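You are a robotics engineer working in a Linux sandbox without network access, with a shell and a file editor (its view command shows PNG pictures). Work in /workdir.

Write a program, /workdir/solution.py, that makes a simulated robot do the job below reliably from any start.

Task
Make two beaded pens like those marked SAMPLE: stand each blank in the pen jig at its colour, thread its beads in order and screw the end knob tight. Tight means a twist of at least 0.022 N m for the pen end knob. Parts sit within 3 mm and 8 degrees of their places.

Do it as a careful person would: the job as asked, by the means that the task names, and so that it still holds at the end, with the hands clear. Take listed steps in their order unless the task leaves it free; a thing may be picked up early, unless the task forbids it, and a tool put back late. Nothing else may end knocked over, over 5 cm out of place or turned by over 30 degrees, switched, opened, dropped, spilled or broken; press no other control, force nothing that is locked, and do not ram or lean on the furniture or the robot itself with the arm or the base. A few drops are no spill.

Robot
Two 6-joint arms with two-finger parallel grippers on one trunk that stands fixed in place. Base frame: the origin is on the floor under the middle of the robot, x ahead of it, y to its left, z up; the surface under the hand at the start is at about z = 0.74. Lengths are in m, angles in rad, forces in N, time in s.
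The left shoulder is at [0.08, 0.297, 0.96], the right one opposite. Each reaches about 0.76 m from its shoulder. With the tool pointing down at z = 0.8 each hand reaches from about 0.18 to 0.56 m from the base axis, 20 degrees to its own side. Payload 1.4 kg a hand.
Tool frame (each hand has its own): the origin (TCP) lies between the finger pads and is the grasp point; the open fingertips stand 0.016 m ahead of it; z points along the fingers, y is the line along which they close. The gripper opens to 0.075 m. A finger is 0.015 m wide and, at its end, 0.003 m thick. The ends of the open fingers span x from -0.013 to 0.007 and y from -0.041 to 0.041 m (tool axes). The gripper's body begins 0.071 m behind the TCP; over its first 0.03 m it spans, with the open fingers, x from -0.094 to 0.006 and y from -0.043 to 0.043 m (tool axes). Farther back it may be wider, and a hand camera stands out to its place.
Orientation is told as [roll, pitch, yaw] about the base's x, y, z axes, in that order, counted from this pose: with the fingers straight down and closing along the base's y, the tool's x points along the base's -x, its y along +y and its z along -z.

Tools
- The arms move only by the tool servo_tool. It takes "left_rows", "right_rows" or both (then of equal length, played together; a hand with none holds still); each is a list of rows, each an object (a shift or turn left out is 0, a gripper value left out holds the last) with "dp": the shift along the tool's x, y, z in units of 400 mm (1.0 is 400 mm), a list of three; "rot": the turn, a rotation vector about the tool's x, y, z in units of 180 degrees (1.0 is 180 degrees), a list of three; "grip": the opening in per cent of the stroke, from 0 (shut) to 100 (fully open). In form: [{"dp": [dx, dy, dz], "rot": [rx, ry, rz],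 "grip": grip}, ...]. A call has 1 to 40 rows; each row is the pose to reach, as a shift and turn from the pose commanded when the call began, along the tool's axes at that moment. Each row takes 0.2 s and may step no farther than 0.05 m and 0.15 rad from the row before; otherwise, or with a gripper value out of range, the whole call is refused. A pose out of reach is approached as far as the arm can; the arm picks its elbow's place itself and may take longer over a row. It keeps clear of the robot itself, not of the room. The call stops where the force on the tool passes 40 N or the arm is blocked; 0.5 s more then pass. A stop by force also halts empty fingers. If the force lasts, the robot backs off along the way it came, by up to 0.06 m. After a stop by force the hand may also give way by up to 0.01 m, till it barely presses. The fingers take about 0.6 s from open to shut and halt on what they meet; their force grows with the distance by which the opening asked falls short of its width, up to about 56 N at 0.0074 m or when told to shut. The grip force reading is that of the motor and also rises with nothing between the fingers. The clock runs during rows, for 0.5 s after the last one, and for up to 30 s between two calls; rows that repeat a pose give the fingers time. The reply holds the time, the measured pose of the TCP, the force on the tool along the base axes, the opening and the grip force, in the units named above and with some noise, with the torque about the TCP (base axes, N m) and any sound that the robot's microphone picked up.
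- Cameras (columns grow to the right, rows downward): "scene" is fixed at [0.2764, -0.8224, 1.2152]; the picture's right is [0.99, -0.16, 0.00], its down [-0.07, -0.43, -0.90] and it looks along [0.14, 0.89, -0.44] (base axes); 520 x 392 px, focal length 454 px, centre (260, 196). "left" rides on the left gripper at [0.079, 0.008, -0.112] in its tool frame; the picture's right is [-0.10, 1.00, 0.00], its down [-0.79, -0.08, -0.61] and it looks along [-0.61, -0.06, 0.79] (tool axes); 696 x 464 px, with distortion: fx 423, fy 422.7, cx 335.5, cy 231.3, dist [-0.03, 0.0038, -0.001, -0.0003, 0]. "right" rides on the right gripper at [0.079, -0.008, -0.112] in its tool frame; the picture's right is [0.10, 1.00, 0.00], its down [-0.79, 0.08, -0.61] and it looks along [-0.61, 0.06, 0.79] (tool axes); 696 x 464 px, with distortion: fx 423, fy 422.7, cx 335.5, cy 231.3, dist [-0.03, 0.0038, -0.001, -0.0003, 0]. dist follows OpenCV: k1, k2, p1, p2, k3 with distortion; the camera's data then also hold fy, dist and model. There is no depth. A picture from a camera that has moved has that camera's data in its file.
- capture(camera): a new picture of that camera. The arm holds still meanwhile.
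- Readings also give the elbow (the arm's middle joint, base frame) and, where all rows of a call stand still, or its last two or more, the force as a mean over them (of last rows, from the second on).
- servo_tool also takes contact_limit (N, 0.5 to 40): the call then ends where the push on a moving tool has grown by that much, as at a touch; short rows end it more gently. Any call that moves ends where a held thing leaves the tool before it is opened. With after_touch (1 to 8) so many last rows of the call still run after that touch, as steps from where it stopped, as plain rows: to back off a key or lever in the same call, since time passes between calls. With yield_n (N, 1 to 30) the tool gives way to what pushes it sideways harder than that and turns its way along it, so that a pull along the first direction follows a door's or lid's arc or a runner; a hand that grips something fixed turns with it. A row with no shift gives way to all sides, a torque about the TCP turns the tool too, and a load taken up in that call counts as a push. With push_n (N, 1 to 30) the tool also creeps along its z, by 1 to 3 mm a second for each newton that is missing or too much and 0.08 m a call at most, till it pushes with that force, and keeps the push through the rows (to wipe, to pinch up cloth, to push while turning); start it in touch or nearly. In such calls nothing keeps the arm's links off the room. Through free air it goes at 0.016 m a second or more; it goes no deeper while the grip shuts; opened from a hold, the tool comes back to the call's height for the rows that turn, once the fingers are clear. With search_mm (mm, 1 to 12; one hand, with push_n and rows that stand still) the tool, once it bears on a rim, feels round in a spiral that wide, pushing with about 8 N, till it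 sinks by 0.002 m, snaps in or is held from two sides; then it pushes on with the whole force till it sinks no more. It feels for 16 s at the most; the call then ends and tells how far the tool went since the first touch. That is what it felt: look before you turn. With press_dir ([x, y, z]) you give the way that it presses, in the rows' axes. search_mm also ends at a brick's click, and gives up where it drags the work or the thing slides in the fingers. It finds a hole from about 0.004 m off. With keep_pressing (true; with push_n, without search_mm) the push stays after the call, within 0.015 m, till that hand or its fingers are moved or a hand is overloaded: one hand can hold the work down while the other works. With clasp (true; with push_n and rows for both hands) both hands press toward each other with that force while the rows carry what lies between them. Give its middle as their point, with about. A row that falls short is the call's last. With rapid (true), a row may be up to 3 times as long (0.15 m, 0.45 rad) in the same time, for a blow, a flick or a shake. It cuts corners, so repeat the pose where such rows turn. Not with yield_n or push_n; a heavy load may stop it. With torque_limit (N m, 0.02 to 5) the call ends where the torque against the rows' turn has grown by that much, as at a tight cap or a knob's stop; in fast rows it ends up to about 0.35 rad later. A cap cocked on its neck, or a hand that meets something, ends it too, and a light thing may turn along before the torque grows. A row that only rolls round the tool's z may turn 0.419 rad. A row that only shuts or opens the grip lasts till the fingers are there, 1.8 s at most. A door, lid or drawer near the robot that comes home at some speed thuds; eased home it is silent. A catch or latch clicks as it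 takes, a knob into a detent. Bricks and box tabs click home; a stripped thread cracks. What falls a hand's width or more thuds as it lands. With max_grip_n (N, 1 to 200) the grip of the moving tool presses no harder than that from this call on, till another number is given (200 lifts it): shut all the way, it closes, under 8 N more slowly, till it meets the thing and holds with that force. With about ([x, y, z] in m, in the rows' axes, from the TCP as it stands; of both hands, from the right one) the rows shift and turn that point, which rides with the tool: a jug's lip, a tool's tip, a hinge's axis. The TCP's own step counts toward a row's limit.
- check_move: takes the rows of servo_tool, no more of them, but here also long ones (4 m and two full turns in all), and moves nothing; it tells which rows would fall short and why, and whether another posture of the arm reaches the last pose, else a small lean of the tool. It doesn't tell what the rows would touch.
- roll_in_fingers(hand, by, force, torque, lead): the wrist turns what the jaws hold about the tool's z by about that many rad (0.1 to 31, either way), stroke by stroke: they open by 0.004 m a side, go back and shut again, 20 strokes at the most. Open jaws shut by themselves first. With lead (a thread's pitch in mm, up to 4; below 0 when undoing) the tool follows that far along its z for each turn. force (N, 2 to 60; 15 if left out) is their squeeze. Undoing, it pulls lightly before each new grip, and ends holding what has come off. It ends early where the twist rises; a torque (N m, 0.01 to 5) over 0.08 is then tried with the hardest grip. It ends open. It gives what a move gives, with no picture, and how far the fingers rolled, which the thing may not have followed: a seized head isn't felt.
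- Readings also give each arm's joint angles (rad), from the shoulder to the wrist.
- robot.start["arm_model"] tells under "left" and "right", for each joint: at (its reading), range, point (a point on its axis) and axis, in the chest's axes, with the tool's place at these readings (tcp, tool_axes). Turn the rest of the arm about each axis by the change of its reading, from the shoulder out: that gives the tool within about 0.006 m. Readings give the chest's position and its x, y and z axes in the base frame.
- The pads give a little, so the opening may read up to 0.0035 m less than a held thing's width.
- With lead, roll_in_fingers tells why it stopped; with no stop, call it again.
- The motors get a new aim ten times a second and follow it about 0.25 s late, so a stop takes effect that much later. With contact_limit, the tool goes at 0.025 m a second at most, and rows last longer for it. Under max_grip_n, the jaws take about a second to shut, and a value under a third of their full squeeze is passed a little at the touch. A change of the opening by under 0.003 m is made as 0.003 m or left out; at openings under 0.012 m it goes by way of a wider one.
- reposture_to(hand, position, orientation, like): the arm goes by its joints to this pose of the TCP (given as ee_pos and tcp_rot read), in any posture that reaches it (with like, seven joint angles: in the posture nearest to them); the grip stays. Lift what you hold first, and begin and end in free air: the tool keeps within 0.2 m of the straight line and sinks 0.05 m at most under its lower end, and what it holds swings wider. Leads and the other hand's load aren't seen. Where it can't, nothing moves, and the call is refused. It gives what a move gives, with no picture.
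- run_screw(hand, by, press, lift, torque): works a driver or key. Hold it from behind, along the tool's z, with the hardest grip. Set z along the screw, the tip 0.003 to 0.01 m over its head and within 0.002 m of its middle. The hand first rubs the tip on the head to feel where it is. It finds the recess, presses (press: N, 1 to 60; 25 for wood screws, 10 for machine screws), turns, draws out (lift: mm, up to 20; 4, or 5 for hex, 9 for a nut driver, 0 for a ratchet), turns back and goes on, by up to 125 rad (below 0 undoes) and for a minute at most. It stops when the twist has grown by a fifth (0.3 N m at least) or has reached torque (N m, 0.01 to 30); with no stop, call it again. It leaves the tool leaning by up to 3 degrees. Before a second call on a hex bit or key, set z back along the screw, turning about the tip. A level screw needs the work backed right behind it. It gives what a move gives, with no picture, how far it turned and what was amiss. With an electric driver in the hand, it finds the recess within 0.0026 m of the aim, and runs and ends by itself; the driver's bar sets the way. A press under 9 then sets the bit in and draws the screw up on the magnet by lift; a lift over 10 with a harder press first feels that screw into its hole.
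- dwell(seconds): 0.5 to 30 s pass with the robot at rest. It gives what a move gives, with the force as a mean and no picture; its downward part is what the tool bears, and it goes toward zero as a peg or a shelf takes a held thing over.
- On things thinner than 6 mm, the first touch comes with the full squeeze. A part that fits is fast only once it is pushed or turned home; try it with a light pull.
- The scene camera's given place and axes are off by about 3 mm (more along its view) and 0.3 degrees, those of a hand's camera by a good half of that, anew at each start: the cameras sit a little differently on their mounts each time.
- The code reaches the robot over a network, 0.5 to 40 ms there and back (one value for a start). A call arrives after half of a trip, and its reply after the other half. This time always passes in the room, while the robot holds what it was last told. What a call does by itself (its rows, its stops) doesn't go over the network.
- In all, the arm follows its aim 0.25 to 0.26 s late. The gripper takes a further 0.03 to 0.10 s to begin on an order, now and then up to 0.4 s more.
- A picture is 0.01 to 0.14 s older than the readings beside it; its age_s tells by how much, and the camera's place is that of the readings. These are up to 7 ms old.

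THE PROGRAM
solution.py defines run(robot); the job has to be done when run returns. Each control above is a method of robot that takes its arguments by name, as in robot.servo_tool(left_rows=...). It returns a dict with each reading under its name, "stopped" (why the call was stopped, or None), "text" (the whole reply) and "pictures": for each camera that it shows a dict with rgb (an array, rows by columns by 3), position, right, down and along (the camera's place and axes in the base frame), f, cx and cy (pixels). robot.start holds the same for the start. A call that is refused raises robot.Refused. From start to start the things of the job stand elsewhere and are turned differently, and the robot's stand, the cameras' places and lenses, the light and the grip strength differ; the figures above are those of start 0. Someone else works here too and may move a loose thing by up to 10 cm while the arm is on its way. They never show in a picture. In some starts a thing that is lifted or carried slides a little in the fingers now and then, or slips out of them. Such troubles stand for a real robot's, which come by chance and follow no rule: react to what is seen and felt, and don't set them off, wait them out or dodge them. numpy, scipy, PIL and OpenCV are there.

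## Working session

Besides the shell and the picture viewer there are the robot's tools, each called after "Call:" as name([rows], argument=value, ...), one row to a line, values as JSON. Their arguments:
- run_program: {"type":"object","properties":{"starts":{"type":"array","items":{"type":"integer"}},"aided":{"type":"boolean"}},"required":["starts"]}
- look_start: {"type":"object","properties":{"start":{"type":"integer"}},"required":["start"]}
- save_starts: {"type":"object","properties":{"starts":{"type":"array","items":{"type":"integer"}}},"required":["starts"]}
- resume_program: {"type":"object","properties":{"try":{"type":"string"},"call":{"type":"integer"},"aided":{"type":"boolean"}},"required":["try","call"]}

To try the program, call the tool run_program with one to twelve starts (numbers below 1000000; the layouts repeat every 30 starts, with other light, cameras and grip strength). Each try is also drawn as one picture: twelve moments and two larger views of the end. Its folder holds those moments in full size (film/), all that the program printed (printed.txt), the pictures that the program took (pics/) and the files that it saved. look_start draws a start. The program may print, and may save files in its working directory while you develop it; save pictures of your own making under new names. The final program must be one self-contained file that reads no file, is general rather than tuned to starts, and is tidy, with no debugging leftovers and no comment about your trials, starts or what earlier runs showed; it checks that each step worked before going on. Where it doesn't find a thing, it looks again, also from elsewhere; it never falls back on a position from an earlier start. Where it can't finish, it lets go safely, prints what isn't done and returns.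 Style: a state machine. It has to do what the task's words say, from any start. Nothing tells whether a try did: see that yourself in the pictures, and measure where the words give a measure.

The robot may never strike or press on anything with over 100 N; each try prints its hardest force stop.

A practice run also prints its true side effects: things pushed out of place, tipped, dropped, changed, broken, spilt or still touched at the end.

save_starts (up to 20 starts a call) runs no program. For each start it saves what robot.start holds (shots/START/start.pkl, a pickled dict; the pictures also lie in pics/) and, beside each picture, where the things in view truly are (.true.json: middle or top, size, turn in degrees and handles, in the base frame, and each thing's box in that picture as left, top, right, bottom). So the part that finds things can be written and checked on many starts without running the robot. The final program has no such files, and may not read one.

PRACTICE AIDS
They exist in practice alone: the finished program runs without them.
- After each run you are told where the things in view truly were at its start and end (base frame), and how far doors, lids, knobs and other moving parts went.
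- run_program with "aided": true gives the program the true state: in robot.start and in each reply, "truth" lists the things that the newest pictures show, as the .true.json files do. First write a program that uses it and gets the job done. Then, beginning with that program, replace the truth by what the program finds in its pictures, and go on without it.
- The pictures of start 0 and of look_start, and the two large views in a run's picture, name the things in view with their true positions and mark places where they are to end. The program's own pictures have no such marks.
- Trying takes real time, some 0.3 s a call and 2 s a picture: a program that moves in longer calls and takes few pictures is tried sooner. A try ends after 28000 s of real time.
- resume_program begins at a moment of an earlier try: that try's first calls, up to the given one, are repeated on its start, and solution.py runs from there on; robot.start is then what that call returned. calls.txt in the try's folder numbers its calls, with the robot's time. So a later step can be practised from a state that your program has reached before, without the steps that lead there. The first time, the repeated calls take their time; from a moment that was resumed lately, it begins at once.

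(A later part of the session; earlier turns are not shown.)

```bash
cd /workdir; cat src/00_head* src/10_geom* src/20_arm* src/30_rig*
```

```text
"""Make two beaded pens: stand the blanks in the jig, thread the beads, screw the knobs on.

The arms calibrate themselves from their own pictures, find every part by fitting
its shape to what the cameras show, and line parts up with the rod while one hand
holds the part and the other hand's camera watches from the side.
"""
import collections
import copy
import dataclasses
import enum
import itertools
import math
import re
from dataclasses import dataclass

import cv2
import numpy as np
from scipy import ndimage
from scipy.optimize import least_squares
from scipy.sparse.csgraph import shortest_path
from scipy.spatial.distance import cdist
from scipy.spatial.transform import Rotation

MM = 1e-3
DEG = math.pi / 180
UP = np.array([0.0, 0.0, 1.0])
TABLE = 0.74


class Setback(Exception):
    """A step did not work out and has to be tried again or given up."""


# ---------------------------------------------------------------- geometry

def rot_x(a):
    c, s = math.cos(a), math.sin(a)
    return np.array([[1, 0, 0], [0, c, -s], [0, s, c]])


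def rot_y(a):
    c, s = math.cos(a), math.sin(a)
    return np.array([[c, 0, s], [0, 1, 0], [-s, 0, c]])


def rot_z(a):
    c, s = math.cos(a), math.sin(a)
    return np.array([[c, -s, 0], [s, c, 0], [0, 0, 1]])


def rot_exp(vector):
    return cv2.Rodrigues(np.asarray(vector, float))[0]


def rot_log(matrix):
    return Rotation.from_matrix(matrix).as_rotvec()


def norm(v):
    return np.linalg.norm(v, axis=-1)


def unit(v):
    v = np.asarray(v, float)
    return v / np.maximum(norm(v), 1e-12)[..., None]


def angle_between(a, b):
    return math.acos(np.clip(unit(a) @ unit(b), -1, 1))


def swing(a, b):
    """The smallest rotation that takes direction a to direction b."""
    axis = np.cross(a, b)
    if norm(axis) < 1e-9:
        axis = np.cross(a, [0.3, 0.5, 0.8])
    return rot_exp(unit(axis) * angle_between(a, b))


def wrap(a):
    return (a + math.pi) % (2 * math.pi) - math.pi


def level(v):
    return np.array([v[0], v[1], 0.0])


def heading(v):
    return math.atan2(v[1], v[0])


def intersect(origins, directions):
    """The point nearest to a bundle of rays."""
    d = unit(directions)
    across = np.eye(3) - d[:, :, None] * d[:, None, :]
    return np.linalg.solve(across.sum(0) + 1e-9 * np.eye(3), np.einsum('nij,nj->i', across, origins))


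@dataclass
class Pose:
    p: np.ndarray
    R: np.ndarray

    def __matmul__(self, other):
        return Pose(self.p + self.R @ other.p, self.R @ other.R)

    def inverse(self):
        return Pose(-self.R.T @ self.p, self.R.T)

    def apply(self, points):
        return np.asarray(points) @ self.R.T + self.p

    def local(self, points):
        return (np.asarray(points) - self.p) @ self.R

    def shifted(self, shift):
        return Pose(self.p + shift, self.R)

    def turned(self, R, about):
        return Pose(about + R @ (self.p - about), R @ self.R)

    def toward(self, other, t):
        return Pose(self.p + t * (other.p - self.p), self.R @ rot_exp(t * rot_log(self.R.T @ other.R)))


FINGERS_DOWN = np.diag([-1.0, 1.0, -1.0])


def attitude(yaw, pitch, roll=0.0):
    """Tool axes for fingers that point down, raised by pitch toward the heading yaw."""
    return rot_z(yaw) @ rot_y(-pitch) @ rot_x(roll) @ FINGERS_DOWN


# ---------------------------------------------------------------- arm model

JOINT_LOW = np.array([-2.583, -1.536, 0.26, -1.536, 0.035, -2.059])
JOINT_HIGH = np.array([3.019, 2.059, 3.054, 1.536, 3.107, 2.059])
UPPER_ARM = 0.264
FOREARM = np.array([-0.06, 0.0, 0.245])
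WRIST_LINK = 0.074
WRIST_TO_TCP = np.array([0.044, 0.0, 0.1663])
JOINT_SAG = np.array([0.0, 0.04, 0.04, 0.45, 0.55, 0.0]) * DEG      # per N m of gravity load
JOINT_PLAY = np.array([0.11, 0.0, 0.0, 0.09, 0.09, 0.0]) * DEG
CAMERA_TURN = {'left': [-0.49604, -0.54753, 1.60175], 'right': [-0.53352, -0.48400, 1.41570]}
FULL_GAP = 0.075
FINGER_TIP = 0.0153
GRIP = np.array([0.001, 0.0, 0.0095])       # where a held part sits between the pads
# Sections through a finger in tool axes: z, x of the back edge, x of the front edge, thickness.
FINGER_SECTIONS = np.array([[FINGER_TIP, -0.0058, 0.006, 0.0028], [-0.011, -0.0262, 0.006, 0.0073],
                            [-0.035, -0.050, 0.007, 0.022], [-0.052, -0.094, 0.007, 0.035],
                            [-0.062, -0.094, 0.007, 0.035]])


def finger_corners(gap, sign, first=0, last=None):
    return np.array([[x, sign * (gap / 2 + y), z] for z, back, front, thick in FINGER_SECTIONS[first:last]
                     for x in (back, front) for y in (0, thick)])


def finger_spheres():
    """Spheres (x, y from the pad, z, radius) that fill one finger."""
    spheres = []
    for z in (0.0141, 0.0115, 0.0085, 0.005, 0.001, -0.0035, -0.009, -0.015, -0.022, -0.031, -0.042, -0.054):
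        back, front, thick = (np.interp(-z, -FINGER_SECTIONS[:, 0], FINGER_SECTIONS[:, i]) for i in (1, 2, 3))
        radius = min(thick / 2, 0.009)
        count = math.ceil((front - back - 2 * radius) / (1.8 * radius)) + 1
        for x in np.linspace(back + radius, front - radius, count):
            spheres += [(x, y, z, radius) for y in {radius, thick - radius}]
    return np.array(spheres)


FINGER_SPHERES = finger_spheres()
BODY_SPHERES = np.array([(x, y, -0.075, 0.016) for x in (-0.08, -0.055, -0.03, -0.005) for y in (-0.035, 0, 0.035)]
                        + [(-0.044, 0, z, 0.032) for z in (-0.11, -0.14, -0.17)]
                        + [(x, 0, -0.12, 0.01) for x in (0.0, 0.02, 0.04, 0.06)])


class Hand:
    """One arm: its kinematics, its calibration and what it was last told and last read."""

    def __init__(self, name, chest):
        self.name = name
        self.side = 1 if name == 'left' else -1
        self.base = np.array([0.06, 0.3 * self.side, 0.0]) + chest
        self.tool_at_zero = np.array([[1.0, 0, 0], [0, 0, -self.side], [0, self.side, 0]])
        self.mount = Pose(np.array([0.079, 0.0078 * self.side, -0.1124]), rot_exp(CAMERA_TURN[name]))
        self.offsets = np.zeros(6)      # true minus read zero of each joint
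        self.shift = np.zeros(3)        # true minus read place of the whole arm
        self.gain = np.ones(3)          # takes the colour cast out of its camera's pictures
        self.lag = 0.0          # the side of its play on which the first joint rests
        self.told = None        # commanded joint angles
        self.adrift = False     # a stop has left the commanded angles in doubt
        self.read = None        # joint angles that the motors report
        self.gap = FULL_GAP
        self.rest = self.solve(Pose(np.array([0.29, 0.33 * self.side, 1.0]), attitude(0, 0.3)))
        self.load = np.zeros((0, 4))    # spheres, in tool axes, around what the fingers hold

    def chain(self, q):
        """The tool pose, and a point on and the direction of each joint's axis."""
        plane = rot_z(-self.side * q[0])
        link = plane @ rot_y(q[1] + q[2] + q[3])
        shoulder = self.base + 0.02 * plane[:, 0]
        elbow = shoulder + plane @ rot_y(q[1])[:, 2] * UPPER_ARM
        knuckle = elbow + plane @ rot_y(q[1] + q[2]) @ FOREARM
        wrist = knuckle + link[:, 2] * WRIST_LINK
        flange = link @ rot_x(-self.side * q[4])
        R = flange @ rot_y(q[5]) @ self.tool_at_zero
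        points = np.array([self.base, shoulder, elbow, knuckle, wrist, wrist])
        axes = np.array([-self.side * UP, *[plane[:, 1]] * 3, -self.side * link[:, 0], flange[:, 1]])
        return Pose(wrist + R @ WRIST_TO_TCP, R), points, axes

    def solve(self, pose):
        """Joint angles of the ideal arm for a tool pose; None out of reach."""
        wrist = pose.p - pose.R @ WRIST_TO_TCP - self.base
        azimuth = heading(wrist)
        R = rot_z(-azimuth) @ pose.R
        yaw = math.acos(min(1.0, max(-1.0, -self.side * R[1, 2])))
        pitch = (math.atan2(R[0, 2], R[2, 2]) + 1) % (2 * math.pi) - 1
        out = math.hypot(wrist[0], wrist[1]) - 0.02 - WRIST_LINK * math.sin(pitch)
        high = wrist[2] - WRIST_LINK * math.cos(pitch)
        forearm = math.hypot(FOREARM[0], FOREARM[2])
        cosine = (out ** 2 + high ** 2 - UPPER_ARM ** 2 - forearm ** 2) / (2 * UPPER_ARM * forearm)
        if abs(cosine) > 1:
            return None
        bend = math.acos(cosine)
        shoulder = math.atan2(out, high) - math.atan2(forearm * math.sin(bend), UPPER_ARM + forearm * cosine)
        elbow = bend - math.atan2(FOREARM[0], FOREARM[2])
        rest = (rot_y(pitch) @ rot_x(-self.side * yaw)).T @ R @ self.tool_at_zero.T
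        return np.array([-self.side * azimuth, shoulder, elbow, pitch - shoulder - elbow, yaw,
                         math.atan2(rest[0, 2], rest[0, 0])])

    def error(self, q):
        """True minus read joint angles: the zero offsets and the give under gravity."""
        tool, points, axes = self.chain(q)
        masses = np.array([1.3, 1.0, 0.45, 1.1])
        centres = np.array([points[1:3].mean(0), points[2:4].mean(0), points[3:5].mean(0),
                            points[4] + 0.058 * tool.R[:, 2]])
        load = np.zeros(6)
        for j in range(1, 5):
            lever = masses[j - 1:] @ (centres[j - 1:] - points[j])
            load[j] = 9.81 * (axes[j, 1] * lever[0] - axes[j, 0] * lever[1])
        return self.offsets + JOINT_SAG * load + JOINT_PLAY * np.tanh(load / 0.05)

    def true_joints(self, q, lag=0.0):
        true = q + self.error(q)
        true[0] -= lag * JOINT_PLAY[0]
        return true

    def pose_at(self, q, lag=0.0):
        return self.chain(self.true_joints(q, lag))[0].shifted(self.shift)

    @property
    def pose(self):
        return self.pose_at(self.read, self.lag)

    @property
    def aim(self):
        return self.pose_at(self.told)

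    def joints_for(self, pose, margin=0.03):
        """The joint angles to command so that the tool truly gets there; None out of reach."""
        q = self.solve(pose.shifted(-self.shift))
        if q is None:
            return None
        q = q - self.error(q)
        return q if self.freedom(q) > margin else None

    def reach(self, pose):
        """Like joints_for, but at the end of a joint's range the tool may lean a little about its grip."""
        q = self.joints_for(pose, 0.015)
        if q is not None:
            return q

        def miss(q):
            tool = self.pose_at(q)
            return np.r_[(tool.apply(GRIP) - pose.apply(GRIP)) / (0.3 * MM), rot_log(tool.R.T @ pose.R) / (8 * DEG)]

        bounds = JOINT_LOW + 0.015, JOINT_HIGH - 0.015
        guess = self.solve(pose)
        fit = least_squares(miss, np.clip(self.told if guess is None else guess, *bounds), bounds=bounds, max_nfev=60)
        if norm(fit.fun) > 1:
            raise Setback(f'out of reach for the {self.name} hand')
        return fit.x

    @staticmethod
    def freedom(q):
        return min((q - JOINT_LOW).min(), (JOINT_HIGH - q).min())

    @staticmethod
    def strain(q):
        """How far the elbow is stretched beyond the range in which the calibration holds."""
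        return max(0.0, 50 * DEG - q[2])

    def tool_spheres(self, gap):
        fingers = [(FINGER_SPHERES + [0, gap / 2, 0, 0]) * [1, sign, 1, 1] for sign in (-1, 1)]
        camera = np.r_[self.mount.apply([0, 0, -0.012]), 0.018]
        return np.vstack([*fingers, BODY_SPHERES, camera])

    def spheres(self, q, gap, loaded=False):
        """Spheres (x, y, z, radius) around fingers, gripper, camera and arm at commanded angles q."""
        tool, points, axes = self.chain(self.true_joints(q))
        local = np.vstack([self.tool_spheres(gap), self.load[:loaded * len(self.load)]])
        motor = -self.side * axes[4]
        links = [(*(points[4] + d * motor), 0.037) for d in (0.045, 0.07)]
        for a, b, count, radius in ((4, 3, 3, 0.04), (3, 2, 8, 0.045), (2, 1, 6, 0.05)):
            links += [(*point, radius) for point in np.linspace(points[a], points[b], count)[1:]]
        return np.vstack([np.c_[tool.apply(local[:, :3]), local[:, 3]], links]) + np.r_[self.shift, 0]


@dataclass
class Solid:
    """An upright box, grown sideways by a radius; with no length and width it is a cylinder."""
    x: float
    y: float
    low: float
    high: float
    radius: float = 0.0
    length: float = 0.0
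    width: float = 0.0
    yaw: float = 0.0

    @classmethod
    def around(cls, points):
        (x, y), (length, width), degrees = cv2.minAreaRect(np.float32(points[:, :2]))
        return cls(x, y, points[:, 2].min(), points[:, 2].max(), 0.0, length, width, degrees * DEG)

    @property
    def frame(self):
        return Pose(np.array([self.x, self.y, (self.low + self.high) / 2]), rot_z(self.yaw))

    @property
    def halves(self):
        return np.array([self.length / 2 + self.radius, self.width / 2 + self.radius, (self.high - self.low) / 2])

    @property
    def corners(self):
        return self.frame.apply(np.array(list(itertools.product((-1, 1), repeat=3))) * self.halves)

    def may_hide(self, point, eye):
        """False where the point and the eye lie outside the same face."""
        a, b = self.frame.local([point, eye])
        return not ((np.minimum(abs(a), abs(b)) > self.halves) & (a * b > 0)).any()


class Space:
    """The table and the solids on it."""

    def __init__(self, solids=()):
        rows = [(s.x, s.y, s.low, s.high, s.radius, s.length / 2, s.width / 2, s.yaw) for s in solids]
        self.solids = np.array(rows).reshape(-1, 8)

    def distances(self, spheres):
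        """How far each sphere is from each solid."""
        x, y, low, high, radius, length, width, yaw = self.solids.T
        dx, dy, z = spheres[:, :1] - x, spheres[:, 1:2] - y, spheres[:, 2:3]
        along, across = abs(dx * np.cos(yaw) + dy * np.sin(yaw)) - length, abs(dy * np.cos(yaw) - dx * np.sin(yaw)) - width
        side = np.hypot(np.maximum(along, 0), np.maximum(across, 0)) + np.minimum(np.maximum(along, across), 0) - radius
        over = np.maximum(z - high, low - z)
        return np.hypot(np.maximum(side, 0), np.maximum(over, 0)) + np.minimum(np.maximum(side, over), 0) - spheres[:, 3:]

    def clearance(self, spheres, table=True):
        floor = (spheres[:, 2] - spheres[:, 3]).min() - TABLE if table else 1.0
        return min(floor, self.distances(spheres).min(initial=1.0))


def separation(a, b):
    """The smallest gap between two sets of spheres."""
    return (cdist(a[:, :3], b[:, :3]) - a[:, 3:] - b[:, 3]).min()

# ---------------------------------------------------------------- pictures and motion

class View:
    """A picture, the pose of its camera and where the hands were."""

    def __init__(self, picture, name, hands):
        self.name = name
        self.rgb = np.asarray(picture['rgb'])
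        self.focal = np.array([picture['f'], picture.get('fy', picture['f'])])
        self.centre = np.array([picture['cx'], picture['cy']])
        self.dist = np.array(picture.get('dist', np.zeros(5)), float)
        axes = Rotation.from_matrix(np.array([picture[k] for k in ('right', 'down', 'along')]).T).as_matrix()
< truncated lines 381-400 >
...ey of 100."""
        return np.minimum(self.rgb * self.gain.astype(np.float32), np.float32(255 * self.gain.min()))

    def project(self, points):
        local = self.camera.local(points)
        xy = np.clip(local[..., :2] / np.maximum(local[..., 2:], 5 * MM), -2, 2)
        x, y = xy[..., 0], xy[..., 1]
        k1, k2, p1, p2, _ = self.dist
        r2 = x * x + y * y
        radial = 1 + k1 * r2 + k2 * r2 * r2
        bent = np.stack([x * radial + 2 * p1 * x * y + p2 * (r2 + 2 * x * x),
                         y * radial + p1 * (r2 + 2 * y * y) + 2 * p2 * x * y], -1)
        return bent * self.focal + self.centre

    def sight(self, pixels):
        """Unit directions of pixels in the camera's axes."""
        pixels = np.asarray(pixels, float)
        xy = cv2.undistortPoints(((pixels - self.centre) / self.focal).reshape(-1, 1, 2), np.eye(3), self.dist)
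        xy = xy.reshape(pixels.shape)
        return unit(np.concatenate([xy, np.ones_like(xy[..., :1])], -1))

    def rays(self, pixels):
        return self.sight(pixels) @ self.camera.R.T

    def at_height(self, pixels, z):
        rays = self.rays(pixels)
        return self.camera.p + rays * ((z - self.camera.p[2]) / np.minimum(rays[..., 2:], -1e-3))

    def scale(self, point):
        """Pixels per metre at a point."""
        return self.focal[0] / max(self.camera.local(point)[2], 0.01)

    def inside(self, pixels, border=0):
        size = np.array(self.rgb.shape[1::-1])
        return ((pixels >= border) & (pixels <= size - 1 - border)).all(-1)

    def mask(self, solids, grow=0):
        """The pixels that these convex solids, each given by its corners, cover."""
        mask = np.zeros(self.rgb.shape[:2], np.uint8)
        for corners in solids:
            if (self.camera.local(corners)[:, 2] > 0.01).all():
                hull = cv2.convexHull(self.project(corners).astype(np.float32))
                cv2.fillConvexPoly(mask, np.int32(np.round(hull * 16)), 1, shift=4)
        if grow:
            mask = cv2.dilate(mask, cv2.getStructuringElement(cv2.MORPH_ELLIPSE, (2 * grow + 1,) * 2))
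        return mask > 0

    def cover(self, grow=0, but=()):
        """The pixels that the grippers hide, but for some fingers, each given as its hand's name and its side."""
        solids = []
        for name, (tool, gap) in self.tools.items():
            own = [finger_corners(gap, sign, i, i + 2) for sign in (-1, 1) if (name, sign) not in but
                   for i in range(len(FINGER_SECTIONS) - 1)]
            own.append(np.array(list(itertools.product((-0.094, 0.009), (-0.05, 0.05), (-0.06, -0.09)))))
            if name != self.name:
                own.append(np.array(list(itertools.product((-0.075, -0.013), (-0.03, 0.03), (-0.09, -0.24)))))
            solids += [tool.apply(corners) for corners in own]
        return self.mask(solids, grow)

    def table_colour(self):
        """The usual colour of the table in this picture; None where it shows too little of it."""
        pixels = np.moveaxis(np.mgrid[4:self.rgb.shape[1]:8, 4:self.rgb.shape[0]:8], 0, -1).reshape(-1, 2)
        x, y, _ = self.at_height(pixels, TABLE).T
        pixels = pixels[(x > 0.24) & (x < 0.74) & (abs(y) < 0.55) & ~self.cover(6)[pixels[:, 1], pixels[:, 0]]]
        return np.median(self.rgb[pixels[:, 1], pixels[:, 0]], 0) + 0.5 if len(pixels) > 100 else None


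class Rig:
    """Sends joint paths to the robot as tool rows and keeps track of its readings."""

    def __init__(self, robot):
        self.robot = robot
        chest = np.array([0.0, 0.0, round(robot.start['chest position'][2], 2)])
        self.hands = [Hand('left', chest), Hand('right', chest)]
        self.left, self.right = self.hands
        self.note(robot.start)
        for hand in self.hands:
            hand.told = hand.read.copy()

    def other(self, hand):
        return self.right if hand is self.left else self.left

    def note(self, reply):
        self.reply = reply
        for hand in self.hands:
            R = Rotation.from_euler('xyz', reply[f'{hand.name}_tcp_rot']).as_matrix() @ FINGERS_DOWN
            pose = Pose(np.array(reply[f'{hand.name}_ee_pos'], float), R)
            q = np.array(reply[f'{hand.name}_joint angles'], float)[[0, 1, 3, 4, 5, 6]]
            tool, points, axes = hand.chain(q)
            jacobian = np.vstack([np.cross(axes, tool.p - points).T / 0.15, axes.T / 0.7, np.eye(6)])
            q += np.linalg.lstsq(jacobian, np.r_[(pose.p - tool.p) / 0.15, rot_log(R @ tool.R.T) / 0.7, np.zeros(6)],
                                 rcond=None)[0]
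            if hand.read is not None:
                hand.lag = float(np.clip(hand.lag + (q[0] - hand.read[0]) / JOINT_PLAY[0], -1, 1))
            hand.read = q
            hand.gap = reply[f'{hand.name}_finger_gap']

    def look(self, name):
        return View(self.robot.capture(camera=name)['pictures'][name], name, self.hands)

    @staticmethod
    def rows(hand, path, gap=None):
        origin = hand.chain(hand.told)[0].inverse()
        steps = [origin @ hand.chain(q)[0] for q in path]
        grip = {} if gap is None else {'grip': float(np.clip(100 * gap / FULL_GAP, 0, 100))}
        return {f'{hand.name}_rows': [{'dp': (s.p / 0.4).tolist(), 'rot': (rot_log(s.R) / math.pi).tolist(), **grip} for s in steps]}

    @staticmethod
    def short_rows(hand, reply):
        """The rows, counted from 1, of which a reply says that a hand falls short."""
        found = re.search(hand.name + r' hand (?:would fall short|out of reach)[^:]*: row ([\d, ]+)', reply['text'])
        return [int(row) for row in re.findall(r'\d+', found[1])] if found else []

    def playable(self, hand, path):
        """How many of these waypoints the robot's own guard lets a hand reach."""
        return min(self.short_rows(hand, self.robot.check_move(**self.rows(hand, path))), default=len(path) + 1) - 1

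    def send(self, paths, gaps=None, **options):
        """Play joint paths of equal length, one row a waypoint. Returns why the robot stopped, if it did."""
        for first in range(0, max(map(len, paths.values())), 40):
            pieces = {hand: path[first:first + 40] for hand, path in paths.items()}
            rows = collections.ChainMap(*(self.rows(hand, piece, (gaps or {}).get(hand)) for hand, piece in pieces.items()))
            self.note(self.robot.servo_tool(**rows, **options))
            stopped = why = self.reply['stopped']
            for hand, piece in pieces.items():
                short = self.short_rows(hand, self.reply)
                hand.adrift |= bool(stopped or short)
                if len(piece) in short or stopped and 'measured' in stopped:
                    hand.told, why = hand.read.copy(), stopped or 'it fell short'
                else:
                    hand.told = self.progress(hand, [hand.told] + piece) if stopped else piece[-1].copy()
            if why:
                return why
        return None

    def anchor(self, hand):
        """Command the pose at which a hand in free air is meant to be, so that later rows count from a known pose."""
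        pose = hand.chain(hand.told)[0]
        self.note(self.robot.reposture_to(hand=hand.name, position=pose.p.tolist(), like=list(self.reply[f'{hand.name}_joint angles']),
                                          orientation=Rotation.from_matrix(pose.R @ FINGERS_DOWN).as_euler('xyz').tolist()))
        hand.adrift = False

    @staticmethod
    def progress(hand, path):
        """The point of a joint path at which a stopped hand stands."""
        fine = np.concatenate([np.linspace(a, b, 25) for a, b in zip(path, path[1:])])
        here = hand.chain(hand.read)[0].p
        return min(fine, key=lambda q: norm(hand.chain(q)[0].p - here) + 0.01 * norm(q - hand.read))

    @staticmethod
    def sweep(hand, start, end, step=0.035):
        """Waypoints on the straight joint path, each within a row's reach of the one before."""
        count = 1
        while True:
            path = list(np.linspace(start, end, count + 1))
            tools = [hand.chain(q)[0] for q in path]
            excess = max(max(norm(b.p - a.p) / step, norm(rot_log(a.R.T @ b.R)) / 0.135)
                         for a, b in zip(tools, tools[1:]))
            if excess <= 1:
                return path[1:]
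            count = max(count + 1, int(count * excess))

    def move_together(self, targets, gaps=None):
        paths = {hand: self.sweep(hand, hand.told, q) for hand, q in targets.items()}
        length = max(map(len, paths.values()))
        return self.send({hand: list(np.linspace(hand.told, q, length + 1)[1:]) for hand, q in targets.items()}, gaps)

    def route(self, hand, goal, space, gap, detours=0):
        """Corners of a joint path to goal that keeps clear of the solids and of the other arm; None if there is none.

        With detours, so many random poses near both ends are tried as well, and the way may be narrower."""
        other = self.other(hand)
        theirs = other.spheres(other.told, other.gap, loaded=True)

        def room(q):
            spheres = hand.spheres(q, gap, loaded=True)
            return min(space.clearance(spheres), separation(spheres, theirs) - 0.008)

        ends = [(hand.pose_at(q), room(q)) for q in (hand.told, goal)]
        margin = 0.012 if detours else 0.02

        def free(a, b):
            for q in self.sweep(hand, a, b, 0.008):
                tcp = hand.pose_at(q).p
                if room(q) < min(margin, *(left - MM + 10 * margin * norm(tcp - end.p) for end, left in ends)):
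                    return False
            return True

        corners = [hand.told, goal, hand.rest, hand.solve(Pose(np.array([0.4, 0.25 * hand.side, 1.05]), attitude(0, 0.8)))]
        poses = [end.shifted(rise * UP - back * unit(level(end.p - hand.base)))
                 for (end, _), rise, back in itertools.product(ends, (0, 0.05, 0.12, 0.23), (0, 0.06, 0.14)) if rise + back]
        poses += [Pose(end.p + 0.06 * noise[:3] + 0.03 * UP, end.R @ rot_exp(0.15 * noise[3:]))
                  for end, _ in ends for noise in np.random.default_rng(0).normal(size=(detours, 6))]
        corners += [q for q in map(hand.joints_for, poses) if q is not None and room(q) > 0.008]
        places = np.array([np.r_[hand.pose_at(q).p, 0.1 * q] for q in corners])
        cost = cdist(places, places) + 0.05
        checked = set()
        while True:
            before = shortest_path(cost, indices=0, return_predecessors=True)[1]
            if before[1] < 0:
                return None
            way = [1]
            while way[0]:
                way.insert(0, before[way[0]])
            legs = [leg for leg in zip(way, way[1:]) if leg not in checked]
            blocked = next((leg for leg in legs if not free(corners[leg[0]], corners[leg[1]]) or checked.add(leg)), None)
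            if blocked is None:
                return [corners[k] for k in way[1:]]
            cost[blocked] = cost[blocked[::-1]] = np.inf

    def travel(self, hand, goal, space, gap=None):
        widest = max(hand.gap, gap or 0)
        corners = self.route(hand, goal, space, widest) or self.route(hand, goal, space, widest, 60)
        if corners is None:
            raise Setback(f'no free way for the {hand.name} hand')
        path = []
        for start, end in zip([hand.told] + corners, corners):
            path += self.sweep(hand, start, end) + [end]
        stopped = self.send({hand: path}, None if gap is None else {hand: gap})
        if stopped:
            raise Setback(f'the {hand.name} hand was stopped: {stopped}')

    def line(self, hand, start, end, step):
        """Joint waypoints that take the tool straight from one pose to another."""
        count = max(1, math.ceil(max(norm(end.p - start.p) / step, norm(rot_log(start.R.T @ end.R)) / 0.1)))
        return [hand.reach(start.toward(end, t)) for t in np.linspace(0, 1, count + 1)[1:]]

    def glide(self, hand, *poses, step=0.01, gap=None, **options):
        path = []
        for start, end in zip((hand.aim,) + poses, poses):
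            path += self.line(hand, start, end, step)
        return self.send({hand: path}, None if gap is None else {hand: gap}, **options)

    def settle(self, hand, goal, tolerance, hop=0.016, tries=8):
        """Come down on goal again and again, aiming off by what friction took, till the tool stands there."""
        target, above = hand.reach(goal), hand.reach(goal.shifted(hop * UP))
        bias = np.zeros(6)
        for attempt in range(tries):
            path = self.sweep(hand, hand.told, above + bias) + list(np.linspace(above, target, 3) + bias)
            if self.send({hand: path}):
                raise Setback(f'the {hand.name} hand was stopped')
            miss = hand.pose.apply(GRIP) - goal.apply(GRIP)
            if norm(miss * [1, 1, 0.35]) < tolerance * (1 + 0.15 * attempt):
                break
            bias -= (0.8 if attempt < 2 else 0.5) * (hand.read - target)

    def grip(self, hand, gap, **options):
        self.send({hand: [hand.told]}, {hand: gap}, **options)

    def viewpoints(self, hand, target, space, merit, ranges, slopes, other_at=()):
        """Joint angles from which the hand's camera sees target, the best by merit(sight line, range) first, if it has any.

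        They leave room for the other hand at all the poses other_at, and look past it at the first of these."""
        other = self.other(hand)
        theirs = [other.spheres(q, other.gap) for q in map(other.reach, other_at)] or [other.spheres(other.told, other.gap)]
        apart = space.distances(np.r_[target, 0.004][None])[0] > 0
        options = []
        for bearing, slope, reach in itertools.product(np.arange(0, 360, 12) * DEG, slopes, ranges):
            sight = attitude(bearing, math.pi / 2 - slope)
            worth = merit(sight[:, 2], reach)
            if worth is None:
                continue
            for dip, lean in itertools.product((0.15, -0.08, -0.3), (0, -0.45, 0.45)):
                R = sight @ rot_z(lean) @ rot_y(dip - math.asin(hand.mount.R[0, 2]))
                pose = Pose(target - reach * sight[:, 2] - R @ hand.mount.p, R)
                q = hand.solve(pose)
                if q is not None and hand.freedom(q) > 0.12:
                    cost = 0.1 * (abs(lean) + abs(dip)) + 0.03 * norm(q - hand.told) + 4 * hand.strain(q)
                    options.append((worth - cost, pose, sight[:, 2], reach))
        for _, pose, sight, reach in sorted(options, key=lambda option: -option[0]):
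            q = hand.joints_for(pose)
            if q is None:
                continue
            spheres = hand.spheres(q, FULL_GAP)
            beam = np.array([(*(target - d * sight), 0.004 + 0.03 * d) for d in np.arange(0.01, reach, 0.006)])
            if (space.clearance(spheres) > 0.015 and (space.distances(beam)[:, apart] > 0).all() and separation(beam, theirs[0]) > 0
                    and all(separation(spheres, each) > 0.025 for each in theirs)):
                yield q
```

```bash
cd /workdir; sed -n 8,36p src/30_rig.py; cat src/40_calib* src/50_parts*
```

```text
        self.rgb = np.asarray(picture['rgb'])
        self.focal = np.array([picture['f'], picture.get('fy', picture['f'])])
        self.centre = np.array([picture['cx'], picture['cy']])
        self.dist = np.array(picture.get('dist', np.zeros(5)), float)
        axes = Rotation.from_matrix(np.array([picture[k] for k in ('right', 'down', 'along')]).T).as_matrix()
        self.camera = Pose(np.array(picture['position'], float), axes)
        self.arms = {h.name: (h.read.copy(), h.lag, h.gap) for h in hands}
        self.tools = {}
        self.place(hands)

    def place(self, hands):
        """Work out the true poses of the tools and of the camera from the calibration."""
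        for hand in hands:
            q, lag, gap = self.arms[hand.name]
            self.tools[hand.name] = (hand.pose_at(q, lag), gap)
            if hand.name == self.name:
                self.camera = self.tools[hand.name][0] @ hand.mount
                self.gain = hand.gain

    def shift(self, shift):
        tool, gap = self.tools[self.name]
        self.camera, self.tools[self.name] = self.camera.shifted(shift), (tool.shifted(shift), gap)

    def balanced(self):
        """The picture with the colour cast taken out, so that the table is a grey of 100."""
        return np.minimum(self.rgb * self.gain.astype(np.float32), np.float32(255 * self.gain.min()))

    def project(self, points):
        local = self.camera.local(points)
# ---------------------------------------------------------------- self-calibration

# Survey poses of the left hand, mirrored for the right: x, y, z, yaw, pitch, roll (degrees).
SURVEY = [(0.27, 0.37, 0.92, 10, -22, 0), (0.41, 0.40, 0.93, 15, -8, 0), (0.485, 0.36, 0.995, -10, 12, 8),
          (0.38, 0.42, 0.95, -40, 5, -12), (0.45, 0.24, 0.99, -60, 27, -8), (0.525, 0.19, 1.015, -20, 28, 0),
          (0.45, 0.15, 1.02, -15, 35, 12), (0.41, 0.10, 0.97, 5, 0, -14), (0.34, 0.10, 0.91, -30, -12, 0),
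          (0.24, 0.12, 0.91, -20, -18, 5), (0.31, 0.12, 0.86, -30, 25, 10), (0.35, 0.20, 0.88, -75, 20, 0),
          (0.36, 0.17, 0.95, -15, 48, -10), (0.29, 0.29, 0.90, 20, 12, 10)]
ARM_SPREAD = np.r_[np.array([0.45, 0.4, 0.4, 2.5, 1.5, 3.0]) * DEG, [1.0 * MM] * 3]    # joint offsets and shift


def sample(image, pixels):
    """Bilinear values of a float image at an array of pixel positions."""
    shape = pixels.shape[:-1]
    grid = pixels.reshape(-1, shape[-1], 2).astype(np.float32)
    parts = [cv2.remap(image, grid[i:i + 30000], None, cv2.INTER_LINEAR, borderMode=cv2.BORDER_REPLICATE)
             for i in range(0, len(grid), 30000)]
    return np.concatenate(parts).reshape(shape + image.shape[2:])


def fit_gain(hand, views):
    colours = [colour for colour in (view.table_colour() for view in views) if colour is not None]
    hand.gain = 100 / np.median(colours, 0)


def fit_mount(hand, views):
    """Shift the camera on its mount till the model's fingertips cover those in its pictures."""
    grey = np.mean([np.log(v.rgb.mean(2) + 10) for v in views], 0).astype(np.float32)
    grey = cv2.GaussianBlur(grey, (0, 0), 0.8)
    view = views[0]
    (_, back, front, thick), (z1, back1, front1, thick1) = FINGER_SECTIONS[:2]
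    edges = [((back1, 0, z1), (back, 0, FINGER_TIP), 14), ((back, 0, FINGER_TIP), (front, 0, FINGER_TIP), 8),
             ((front, 0, FINGER_TIP), (front, thick, FINGER_TIP), 8),
             ((front, thick, FINGER_TIP), (front1, thick1, z1), 16)]
    tool, gap = view.tools[hand.name]
    points, normals = [], []
    for sign, (a, b, count) in itertools.product((-1, 1), edges):
        line = (np.linspace(a, b, count + 2)[1:-1] + [0, gap / 2, 0]) * [1, sign, 1]
        along = unit(np.diff(view.project(tool.apply(line[[0, -1]])), axis=0)[0])
        points.append(tool.apply(line))
        normals += [sign * np.array([along[1], -along[0]])] * count
    points, normals = np.vstack(points), np.array(normals)
    best = np.zeros(3)
    for step, reach in ((0.5 * MM, 10), (0.12 * MM, 5)):
        shifts = best + step * np.array(list(itertools.product(range(-reach, reach + 1), repeat=3)))
        pixels = view.project(points - (shifts @ tool.R.T)[:, None])
        contrast = sample(grey, pixels + normals) - sample(grey, pixels - normals)
        best = shifts[np.argmax(np.tanh(contrast / 0.6).mean(1) - 0.002 * (norm(shifts) / MM) ** 2 / 4)]
    hand.mount = hand.mount.shifted(best)


def match_views(views):
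    """Pairs of sight lines that show the same feature: first view, second view, and both directions."""
    sift = cv2.SIFT_create(700, contrastThreshold=0.02, enable_precise_upscale=True)
    features = []
    for view in views:
        free = np.uint8(~view.cover(10))
        points, codes = sift.detectAndCompute(cv2.cvtColor(view.rgb, cv2.COLOR_RGB2GRAY), free)
        keep = [i for i, point in enumerate(points) if point.size < 14]
        features.append((view.sight([points[i].pt for i in keep]), np.sqrt(codes[keep] / codes[keep].sum(1)[:, None]))
                        if len(keep) > 10 else None)
    pairs = []
    for i, j in itertools.combinations([k for k, f in enumerate(features) if f], 2):
        likeness = features[i][1] @ features[j][1].T
        best = likeness.argmax(1)
        second, first = np.sqrt(np.maximum(2 - 2 * np.partition(likeness, -2, axis=1)[:, -2:], 0)).T
        good = np.flatnonzero((first < 0.75 * second) & (first < 0.4) & (likeness.argmax(0)[best] == np.arange(len(best))))
        good = good[np.argsort(first[good])][:60]
        pairs += [(i, j, *features[i][0][k], *features[j][0][best[k]]) for k in good]
    pairs = np.array(pairs).reshape(-1, 8)
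    return pairs[:, 0].astype(int), pairs[:, 1].astype(int), pairs[:, 2:5], pairs[:, 5:]


def fit_offsets(hands, views):
    """Find the joints' zero offsets that make all sight lines to common features meet.

    Returns the share of the matches that the fit explains and their number."""
    i, j, sight_i, sight_j = match_views(views)
    owner = [[hand.name for hand in hands].index(view.name) for view in views]
    wobble = np.array([0.08, 0.04, 0.04, 0.06, 0.06, 0.08]) * DEG
    spread = np.r_[ARM_SPREAD, ARM_SPREAD, np.tile(wobble, len(views))]
    x = np.zeros(len(spread))
    for tolerance in np.r_[np.geomspace(0.08, 0.0015, 18), [0.0015] * 4]:
        places, axes, moves = [], [], np.zeros((len(views), 6, len(x)))
        anchors = []
        for hand, own in zip(hands, (x[:9], x[9:18])):
            # The readings of an arm are nearly true at the spot of the table that lies ahead of its shoulder.
            spot = Pose(np.array([0.48, 0.3 * hand.side, TABLE]), FINGERS_DOWN)
            hand.offsets = own[:6].copy()
            tool, points, joints = hand.chain(hand.true_joints(hand.solve(spot)))
            hand.shift = spot.p - tool.p + own[6:]
            anchors.append(np.c_[-np.cross(joints, tool.p - points).T, np.eye(3)])
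        for n, (view, k) in enumerate(zip(views, owner)):
            own = slice(18 + 6 * n, 24 + 6 * n)
            tool, points, joints = hands[k].chain(hands[k].true_joints(*view.arms[view.name][:2]) + x[own])
            camera = tool @ hands[k].mount
            places.append(camera.p + hands[k].shift)
            axes.append(camera.R)
            moves[n, :, own] = moves[n, :, 9 * k:9 * k + 6] = np.vstack([joints.T, np.cross(joints, camera.p - points).T])
            moves[n, 3:, 9 * k:9 * k + 9] += anchors[k]
        places, axes = np.array(places), np.array(axes)
        a, b = np.einsum('nij,nj->ni', axes[i], sight_i), np.einsum('nij,nj->ni', axes[j], sight_j)
        base = places[j] - places[i]
        normal = np.cross(a, b)
        range_a = (np.cross(base, b) * normal).sum(1) / (norm(normal) ** 2 + 1e-9)
        range_b = (np.cross(base, a) * normal).sum(1) / (norm(normal) ** 2 + 1e-9)
        size = np.hypot(norm(np.cross(base, a)), norm(np.cross(base, b))) + 1e-6
        miss = (base * normal).sum(1) / size
        sound = (np.minimum(range_a, range_b) > 0.06) & (places[i, 2] + range_a * a[:, 2] > TABLE - 0.02 - 3 * tolerance)
        weight = sound / (1 + (miss / tolerance) ** 2) / tolerance
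        flat = miss[:, None] / size[:, None]
        by_base = normal - flat * (2 * base - a * (a * base).sum(1)[:, None] - b * (b * base).sum(1)[:, None])
        by_i = np.c_[np.cross(a, np.cross(b, base) + flat * base * (a * base).sum(1)[:, None]), -by_base]
        by_j = np.c_[np.cross(b, np.cross(base, a) + flat * base * (b * base).sum(1)[:, None]), by_base]
        rows = (np.einsum('nk,nkm->nm', by_i, moves[i]) + np.einsum('nk,nkm->nm', by_j, moves[j])) * (weight / size)[:, None]
        x -= np.linalg.solve(0.3 * rows.T @ rows + np.diag(spread ** -2), 0.3 * rows.T @ (weight * miss) + x / spread ** 2)
    for view in views:
        view.place(hands)
    explained = sound & (abs(miss) < 0.003)
    return explained.mean(), explained.sum()


def calibrate(hands, views):
    for hand in hands:
        fit_mount(hand, [view for view in views if view.name == hand.name])
    share, count = fit_offsets(hands, views)
    if share < 0.18 or count < 250:
        raise Setback('the pictures do not fit together')
    for hand in hands:
        fit_gain(hand, [view for view in views if view.name == hand.name])
    for view in views:
        view.place(hands)


# ---------------------------------------------------------------- parts and their outlines

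@dataclass(frozen=True)
class Colour:
    """A range of hue (degrees), saturation and brightness (the table has 100)."""
    hue: float
    spread: float
    pale: float
    vivid: float = 2.0
    dark: float = 22.0
    bright: float = 999.0
    bleaches: bool = False      # in strong light it shows as white

    def likeness(self, hsv):
        off = abs((hsv[..., 0] - self.hue + 180) % 360 - 180)
        terms = [(self.spread - off) / (0.4 * self.spread), (hsv[..., 1] - self.pale) / (0.03 + 0.25 * abs(self.pale)),
                 (self.vivid - hsv[..., 1]) / 0.06, (hsv[..., 2] - self.dark) / (1 + 0.25 * self.dark),
                 (self.bright - hsv[..., 2]) / (0.3 * self.bright)]
        glare = [(hsv[..., 2] - 135) / 30, (0.2 - hsv[..., 1]) / 0.06]
        return np.maximum(np.clip(terms, 0, 1).prod(0), self.bleaches * np.clip(glare, 0, 1).prod(0)).astype(np.float32)


class Contrast:
    """Stands in for the colour of a colourless part in a hand: lighter than the fingers and unlike the wall behind."""

    @staticmethod
    def likeness(hsv):
        fingers, wall = np.percentile(hsv[..., 2], (15, 70)) + 1
        terms = [(hsv[..., 2] / fingers - 1.4) / 0.4, (abs(hsv[..., 2] / wall - 1) - 0.04) / 0.1]
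        return cv2.morphologyEx(np.clip(terms, 0, 1).prod(0).astype(np.float32), cv2.MORPH_OPEN, np.ones((5, 5)))


def lathe(*profile):
    """Points of a solid of revolution from pairs of radius and height in mm."""
    turns = np.arange(18) * 20 * DEG
    return np.array([(r * math.cos(a), r * math.sin(a), z) for r, z in profile for a in turns]) * [1.008 * MM, 1.008 * MM, MM]


def block(size, bevel):
    corners = np.array(list(itertools.product((-0.5, 0.5), repeat=3)))
    return np.vstack([corners * (np.array(size) - 2 * bevel * (1 - face)) for face in np.eye(3)]) * MM


@dataclass(eq=False)
class Kind:
    """A sort of part: its colour and the points whose hull is its shape, with z along its bore."""
    name: str
    colour: Colour
    points: np.ndarray
    bores: tuple = (-1, 1)      # the ends at which a hole shows
    square: bool = False        # it has to be gripped by opposite faces
    cut: tuple = ()             # the ends at which the shape merely leaves off
    ribbed: bool = False        # it has a ribbed dome
    blank: bool = False
    least: float = 0.55         # a poorer fit than this shows something else

    @property
    def size(self):
        return np.ptp(self.points, axis=0)

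    @property
    def middle(self):
        return self.points.min(0) + self.size / 2

    @property
    def height(self):
        return self.size[2]

    @property
    def radius(self):
        return norm(self.points[:, :2]).max()

    def unsteadiness(self, rotations):
        """From 0 where the part lies on a face or on its side to 1 where it needs something to lean on."""
        up = rotations[:, 2]
        steady = (up ** 4).sum(1) if self.square else up[:, 2] ** 4 + (1 - up[:, 2] ** 2) ** 2
        upside_down = np.maximum(-up[:, 2] - 0.2, 0) * (len(self.bores) == 1)
        return np.sqrt(np.maximum(2 - 2 * steady, 0)) * (self.points is not BALL) * (1 + 2 * self.ribbed) + 10 * upside_down


BALL = lathe(*[(math.sqrt(81 - z * z), z) for z in (-8, -6.2, -3.4, 0, 3.4, 6.2, 8)])
CUBE = block((15, 15, 15), 0.7)
PINK, TEAL = Colour(345, 22, 0.2), Colour(178, 30, 0.2)
WOOD, BRASS = Colour(30, 14, 0.28), Colour(44, 22, 0.16)
WHITE, BLACK, ANY_COLOUR = Colour(0, 999, -1, 0.18, 106), Colour(0, 999, -1, 0.38, 0, 70), Colour(0, 999, -1, dark=-1)
GOLD = Kind('gold spacer', Colour(40, 15, 0.42), lathe((6.6, -4), (8, -2.6), (8, 2.6), (6.6, 4)))
KNOB = Kind('end knob', WHITE, bores=(-1,), ribbed=True, least=0.35,
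            points=lathe((6.2, -7.75), (6.9, -7), (6.9, 0.8), (6.2, 3.8), (4.5, 6.1), (2.2, 7.4), (0, 7.75)))
CREAM = Kind('cream ball', Colour(48, 34, 0.055, 0.34, 65, bleaches=True), BALL)
DAISY = Kind('yellow daisy', Colour(52, 19, 0.24), lathe((9, -5), (10.1, -3.8), (10.1, 3.8), (9, 5)))
BARREL = Kind('white barrel', WHITE, lathe((5, -10.5), (6.6, -6.5), (7.4, -2.2), (7.4, 2.2), (6.6, 6.5), (5, 10.5)))
BEADS = [GOLD, CREAM, DAISY, BARREL,
         Kind('pink ball', Colour(340, 19, 0.2, 0.68), BALL),
         Kind('green ball', Colour(116, 36, 0.2), BALL),
         Kind('blue ball', Colour(218, 24, 0.3), BALL),
         Kind('red book', Colour(0, 14, 0.48), block((17.8, 11.8, 21.8), 0.7), square=True),
         Kind('purple cube', Colour(270, 26, 0.26), CUBE, square=True),
         Kind('orange cube', Colour(24, 12, 0.5), CUBE, square=True)]
LOOKALIKES = [(CREAM, BARREL, KNOB), (GOLD, DAISY)]
# A blank's origin is the middle of its barrel.
BLANK_FOOT, BLANK_COLLAR, BLANK_TIP = -0.049, 0.039, 0.115
BLANKS = {name: Kind(f'{name} blank', colour, lathe((6, -35), (6, 35)), bores=(), blank=True)
          for name, colour in (('pink', PINK), ('teal', TEAL))}
ROD, ROD_MIDDLE = Kind('rod', BRASS, lathe((1.5, -38), (1.5, 38)), bores=()), 0.077 * UP
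RINGS = {name: Kind(f'{name} ring', colour, lathe((14, 0)), bores=())
         for name, colour in (('pink', Colour(328, 44, 0.08)), ('teal', TEAL))}
HOLDER = Kind('blank holder', WOOD, block((120, 60, 40), 0), bores=())
BOARD = Kind('bead board', Colour(36, 24, 0.16), block((180, 95, 12), 0), bores=())


def to_hsv(rgb):
    return cv2.cvtColor(np.ascontiguousarray(rgb, np.float32), cv2.COLOR_RGB2HSV)


def blur(image, sigma):
    return cv2.GaussianBlur(image, (0, 0), sigma)


def slopes(image):
    return [cv2.Sobel(image, cv2.CV_32F, *order, scale=0.125) for order in ((1, 0), (0, 1))]


class Patch:
    """The piece of a picture where a part is expected, seen head-on, as evidence for that kind of part."""
    RAYS = np.stack([np.cos(np.arange(48) * 7.5 * DEG), np.sin(np.arange(48) * 7.5 * DEG)], 1).astype(np.float32)
    SIDES = RAYS[np.arange(48) % 3 != 2] @ rot_z(3.75 * DEG)[:2, :2].astype(np.float32)

    def __init__(self, view, pose, kind, hidden, margin=0.012):
        self.kind, self.middle = kind, kind.middle
        self.points = kind.points - self.middle
        point = pose.apply(self.middle)
        ahead = unit(point - view.camera.p)
        right = unit(np.cross(ahead, UP + 0.001))
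        self.frame = Pose(view.camera.p, np.array([right, np.cross(ahead, right), ahead]).T)
        self.close = view.scale(point) > 2.4 / MM
        self.step = max(0.3 * MM, 0.7 / view.scale(point), norm(self.points).max() / 110)
        self.zoom = norm(point - view.camera.p) / self.step
        self.half = int((norm(self.points).max() + margin) / self.step)
        grid = (np.moveaxis(np.mgrid[:2 * self.half + 1, :2 * self.half + 1][::-1], 0, -1) - self.half) * self.step
        pixels = view.project(point + grid @ self.frame.R[:, :2].T)
        self.rgb = sample(view.balanced(), pixels)
        clear = np.float32(view.inside(pixels, 1) & (sample(np.float32(hidden), pixels) < 0.01))
        inner = blur(cv2.erode(clear, np.ones((3, 3))), 1.0) ** 2
        usual = np.median(self.rgb.max(2)[clear > 0]) if clear.any() else 100
        likeness = kind.colour.likeness(to_hsv(blur(self.rgb, 0.7) * (100 / np.clip(usual, 40, 125))))
        shade = np.log(blur(self.rgb, 1.0) + 12)
        light = shade.mean(2, keepdims=True)
        across, down = slopes(np.dstack([light, 1.5 * (shade - light)]))
        xx, yy, xy = (across * across).sum(2), (down * down).sum(2), (across * down).sum(2)
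        peak = cv2.dilate(xx + yy, np.ones((5, 5))) + 0.012 ** 2
        self.edges = np.dstack([(xx - yy) / peak, 2 * xy / peak, *(3.6 * s for s in slopes(blur(likeness, 1.3)))]) * inner[..., None]
        self.grain = blur(self.edges[..., :2], 1.3)
        self.area = np.dstack([blur(likeness * clear, 1.5), clear, light])

    def pixels(self, local):
        return (local[..., :2] / local[..., 2:] * self.zoom + self.half).astype(np.float32)

    def outline(self, centres, axes):
        """For each pose: the middle in the patch, and points and normals around the outline."""
        middle = self.pixels(centres)[:, None]
        corners = self.pixels(centres[:, None] + self.points @ axes.transpose(0, 2, 1)) - middle
        rim = np.take_along_axis(corners, (corners @ self.RAYS.T).argmax(1)[..., None], 1)
        chords = np.roll(rim, -1, 1) - rim
        lengths = norm(chords).astype(float) + 1e-4
        walked = np.cumsum(lengths / lengths.sum(1, keepdims=True))
        wanted = (np.arange(len(rim) * 40) + 0.5) / 40
        k = np.searchsorted(walked, wanted)
        left = (walked[k] - wanted) * np.repeat(lengths.sum(1), 40)
        along = unit(chords.reshape(-1, 2)[k])
        points = (rim + chords).reshape(-1, 2)[k] - left[:, None] * along
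        return middle, points.reshape(-1, 40, 2), (along[:, ::-1] * [1, -1]).reshape(-1, 40, 2)

    def colouring(self, centres):
        """For upright parts at these places: the share of the near side that has their colour, less that beside them."""
        near = -unit(level(self.frame.R[:, 2]))
        radius, height = self.kind.size[:2].mean() / 2, self.kind.height
        face = [0.9 * radius * rot_z(turn) @ near + rise * height * UP
                for turn in np.linspace(-0.8, 0.8, 5) for rise in np.linspace(-0.35, 0.35, 5)]
        beside = [(self.kind.radius + 1.2 * MM) * sign * self.frame.R[:, 0] for sign in (-1, 1)]
        face, beside = (sample(self.area, self.pixels(self.frame.local(centres[:, None] + spots)))[..., 0].mean(1)
                        for spots in (face, beside))
        return face - 0.5 * beside

    @staticmethod
    def across(edges, normal):
        """From 1 where an edge in the picture runs across the normal to -1 where it runs along it."""
        x, y = normal[..., 0], normal[..., 1]
        return (x * x - y * y) * edges[..., 0] + 2 * x * y * edges[..., 1]

    def match(self, positions, rotations):
        """How well the part in each of these poses explains the patch, and how much of its outline is in view."""
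        centres, axes = self.frame.local(positions + rotations @ self.middle), self.frame.R.T @ rotations
        middle, rim, normal = self.outline(centres, axes)
        bore = axes[:, :, 2]
        counts = np.ones(rim.shape[:2])
        for end in self.kind.cut:
            counts *= end * (normal * unit(bore[:, None, :2])).sum(2) < 0.3
        if self.kind.ribbed and self.kind.colour is WHITE:      # where it faces down, bright metal mirrors the table
            counts *= np.clip(0.6 - normal[..., 1], 0.3, 1)
        edges = sample(self.edges, middle + rim)
        contour = self.across(edges, normal) - 0.6 * (normal * edges[..., 2:]).sum(2)
        inside, outside = sample(self.area, middle + 0.65 * rim), sample(self.area, middle + rim + 1.8 * MM / self.step * normal)
        score = ((contour + 0.6 * (inside[..., 0] - outside[..., 0])) * counts).sum(1) / counts.sum(1)
        for end in self.kind.bores:
            mouth = centres + end * self.kind.height / 2 * bore
            facing = np.clip((-end * (bore * unit(mouth)).sum(1) - 0.2) / 0.35, 0, 1)
            ring = self.RAYS[::6] @ axes[:, :, :2].transpose(0, 2, 1)
            hole, land = (sample(self.area, self.pixels(mouth[:, None] + r * ring)) for r in (1.1 * MM, 3.6 * MM))
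            dark = np.tanh((land[..., 2] - hole[..., 2].mean(1, keepdims=True)) / 0.25) * land[..., 1] * hole[..., 1]
            score += 0.5 * facing * (np.sort(dark, 1)[:, :6].mean(1) - 0.25 * hole[..., 1].mean(1))
        if self.kind.ribbed and self.close:
            ring, pole = self.RAYS[::2] @ axes[:, :, :2].transpose(0, 2, 1), bore[:, None]
            for latitude, weight in ((-0.07, 0.5), (0.3, -0.4), (0.55, -0.4), (0.85, -0.4)):     # the dome's edge, then its ribs
                outward = math.cos(latitude) * ring + math.sin(latitude) * pole
                dome = centres[:, None] + 0.7 * MM * pole + 6.9 * MM * outward
                facing = np.maximum(-(outward * unit(dome)).sum(2) - 0.25, 0)
                meridian = unit((pole - math.sin(latitude) * outward)[..., :2])
                grain = self.across(sample(self.grain, self.pixels(dome)), meridian)
                score += weight * (grain * facing).sum(1) / (facing.sum(1) + 1)
        return score, (sample(self.area, middle + rim)[..., 1] * counts).sum(1) / counts.sum(1)


@dataclass
class Fit:
    pose: Pose
    score: float        # the match, less the doubt about the pose
    quality: float      # the match of what is in view
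    seen: float         # the share of the outline that is in view


def fit_pose(patches, guesses, spread, turn=(0, 0, 0), doubt=None, rounds=9, keep=4):
    """Climb from the best guesses to the pose that the patches show.

    spread maps unit noise to a shift, turn scales the noise about the part's own axes, and
    doubt(positions, rotations) is taken off the match."""
    random = np.random.default_rng(0)

    def judge(positions, rotations):
        score, seen = np.mean([patch.match(positions, rotations) for patch in patches], 0)
        return score - (doubt(positions, rotations) if doubt else 0), score, seen

    positions, rotations = np.array([g.p for g in guesses]), np.array([g.R for g in guesses])
    best = np.argsort(-judge(positions, rotations)[0])[:keep]
    positions, rotations = positions[best], rotations[best]
    brood = 120 // len(best)
    for size in np.geomspace(1, 0.07, rounds):
        noise = random.normal(size=(len(best), brood, 6)) * size
        noise[:, 0] = 0
        noise[:, 1::3, 3:] = 0
        positions = (positions[:, None] + noise[..., :3] @ np.transpose(spread)).reshape(-1, 3)
        rotations = np.repeat(rotations, brood, 0) @ Rotation.from_rotvec(noise[..., 3:].reshape(-1, 3) * turn).as_matrix()
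        worth, score, seen = judge(positions, rotations)
        best = worth.reshape(-1, brood).argmax(1) + brood * np.arange(len(best))
        positions, rotations = positions[best], rotations[best]
    k = worth[best].argmax()
    return Fit(Pose(positions[k], rotations[k]), worth[best[k]], score[best[k]] / max(seen[best[k]], 0.35), seen[best[k]])


def forgiving(patches, fit):
    """The same fit, judged with each picture allowed to be a little off."""
    offsets = np.array([(u, v, 0) for u in np.linspace(-2, 2, 9) for v in np.linspace(-2, 2, 9)])
    gains = []
    for patch in patches:
        score = patch.match(fit.pose.p + MM * offsets @ patch.frame.R.T, np.tile(fit.pose.R, (len(offsets), 1, 1)))[0]
        gains.append((score - 0.02 * norm(offsets) ** 2).max() - score[len(offsets) // 2])
    return Fit(fit.pose, fit.score + np.mean(gains), fit.quality + np.mean(gains) / max(fit.seen, 0.35), fit.seen)


def track(patches, prior, reach, turn=(0, 0, 0), trust=0.25, free=np.eye(3)):
    """Fit a pose that is expected within reach of prior, along the columns of free, and within these turns about its own axes."""
    noise = np.random.default_rng(1).normal(size=(400, 6)) * np.linspace(0, 1, 400)[:, None]
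    guesses = [Pose(prior.p + free @ n[:3] * reach / 2, prior.R @ rot_exp(n[3:] * turn)) for n in noise]

    def doubt(positions, rotations):
        shift = norm(positions - prior.p) / (3 * MM)
        twist = (2 - 2 * rotations[:, :, 2] @ prior.R[:, 2]) / (10 * DEG) ** 2
        return trust * (np.log1p(shift ** 2 / 2) + 0.6 * np.log1p(twist / 2))

    return fit_pose(patches, guesses, 1.5 * MM * free, np.minimum(turn, 0.1), doubt, 11)
```

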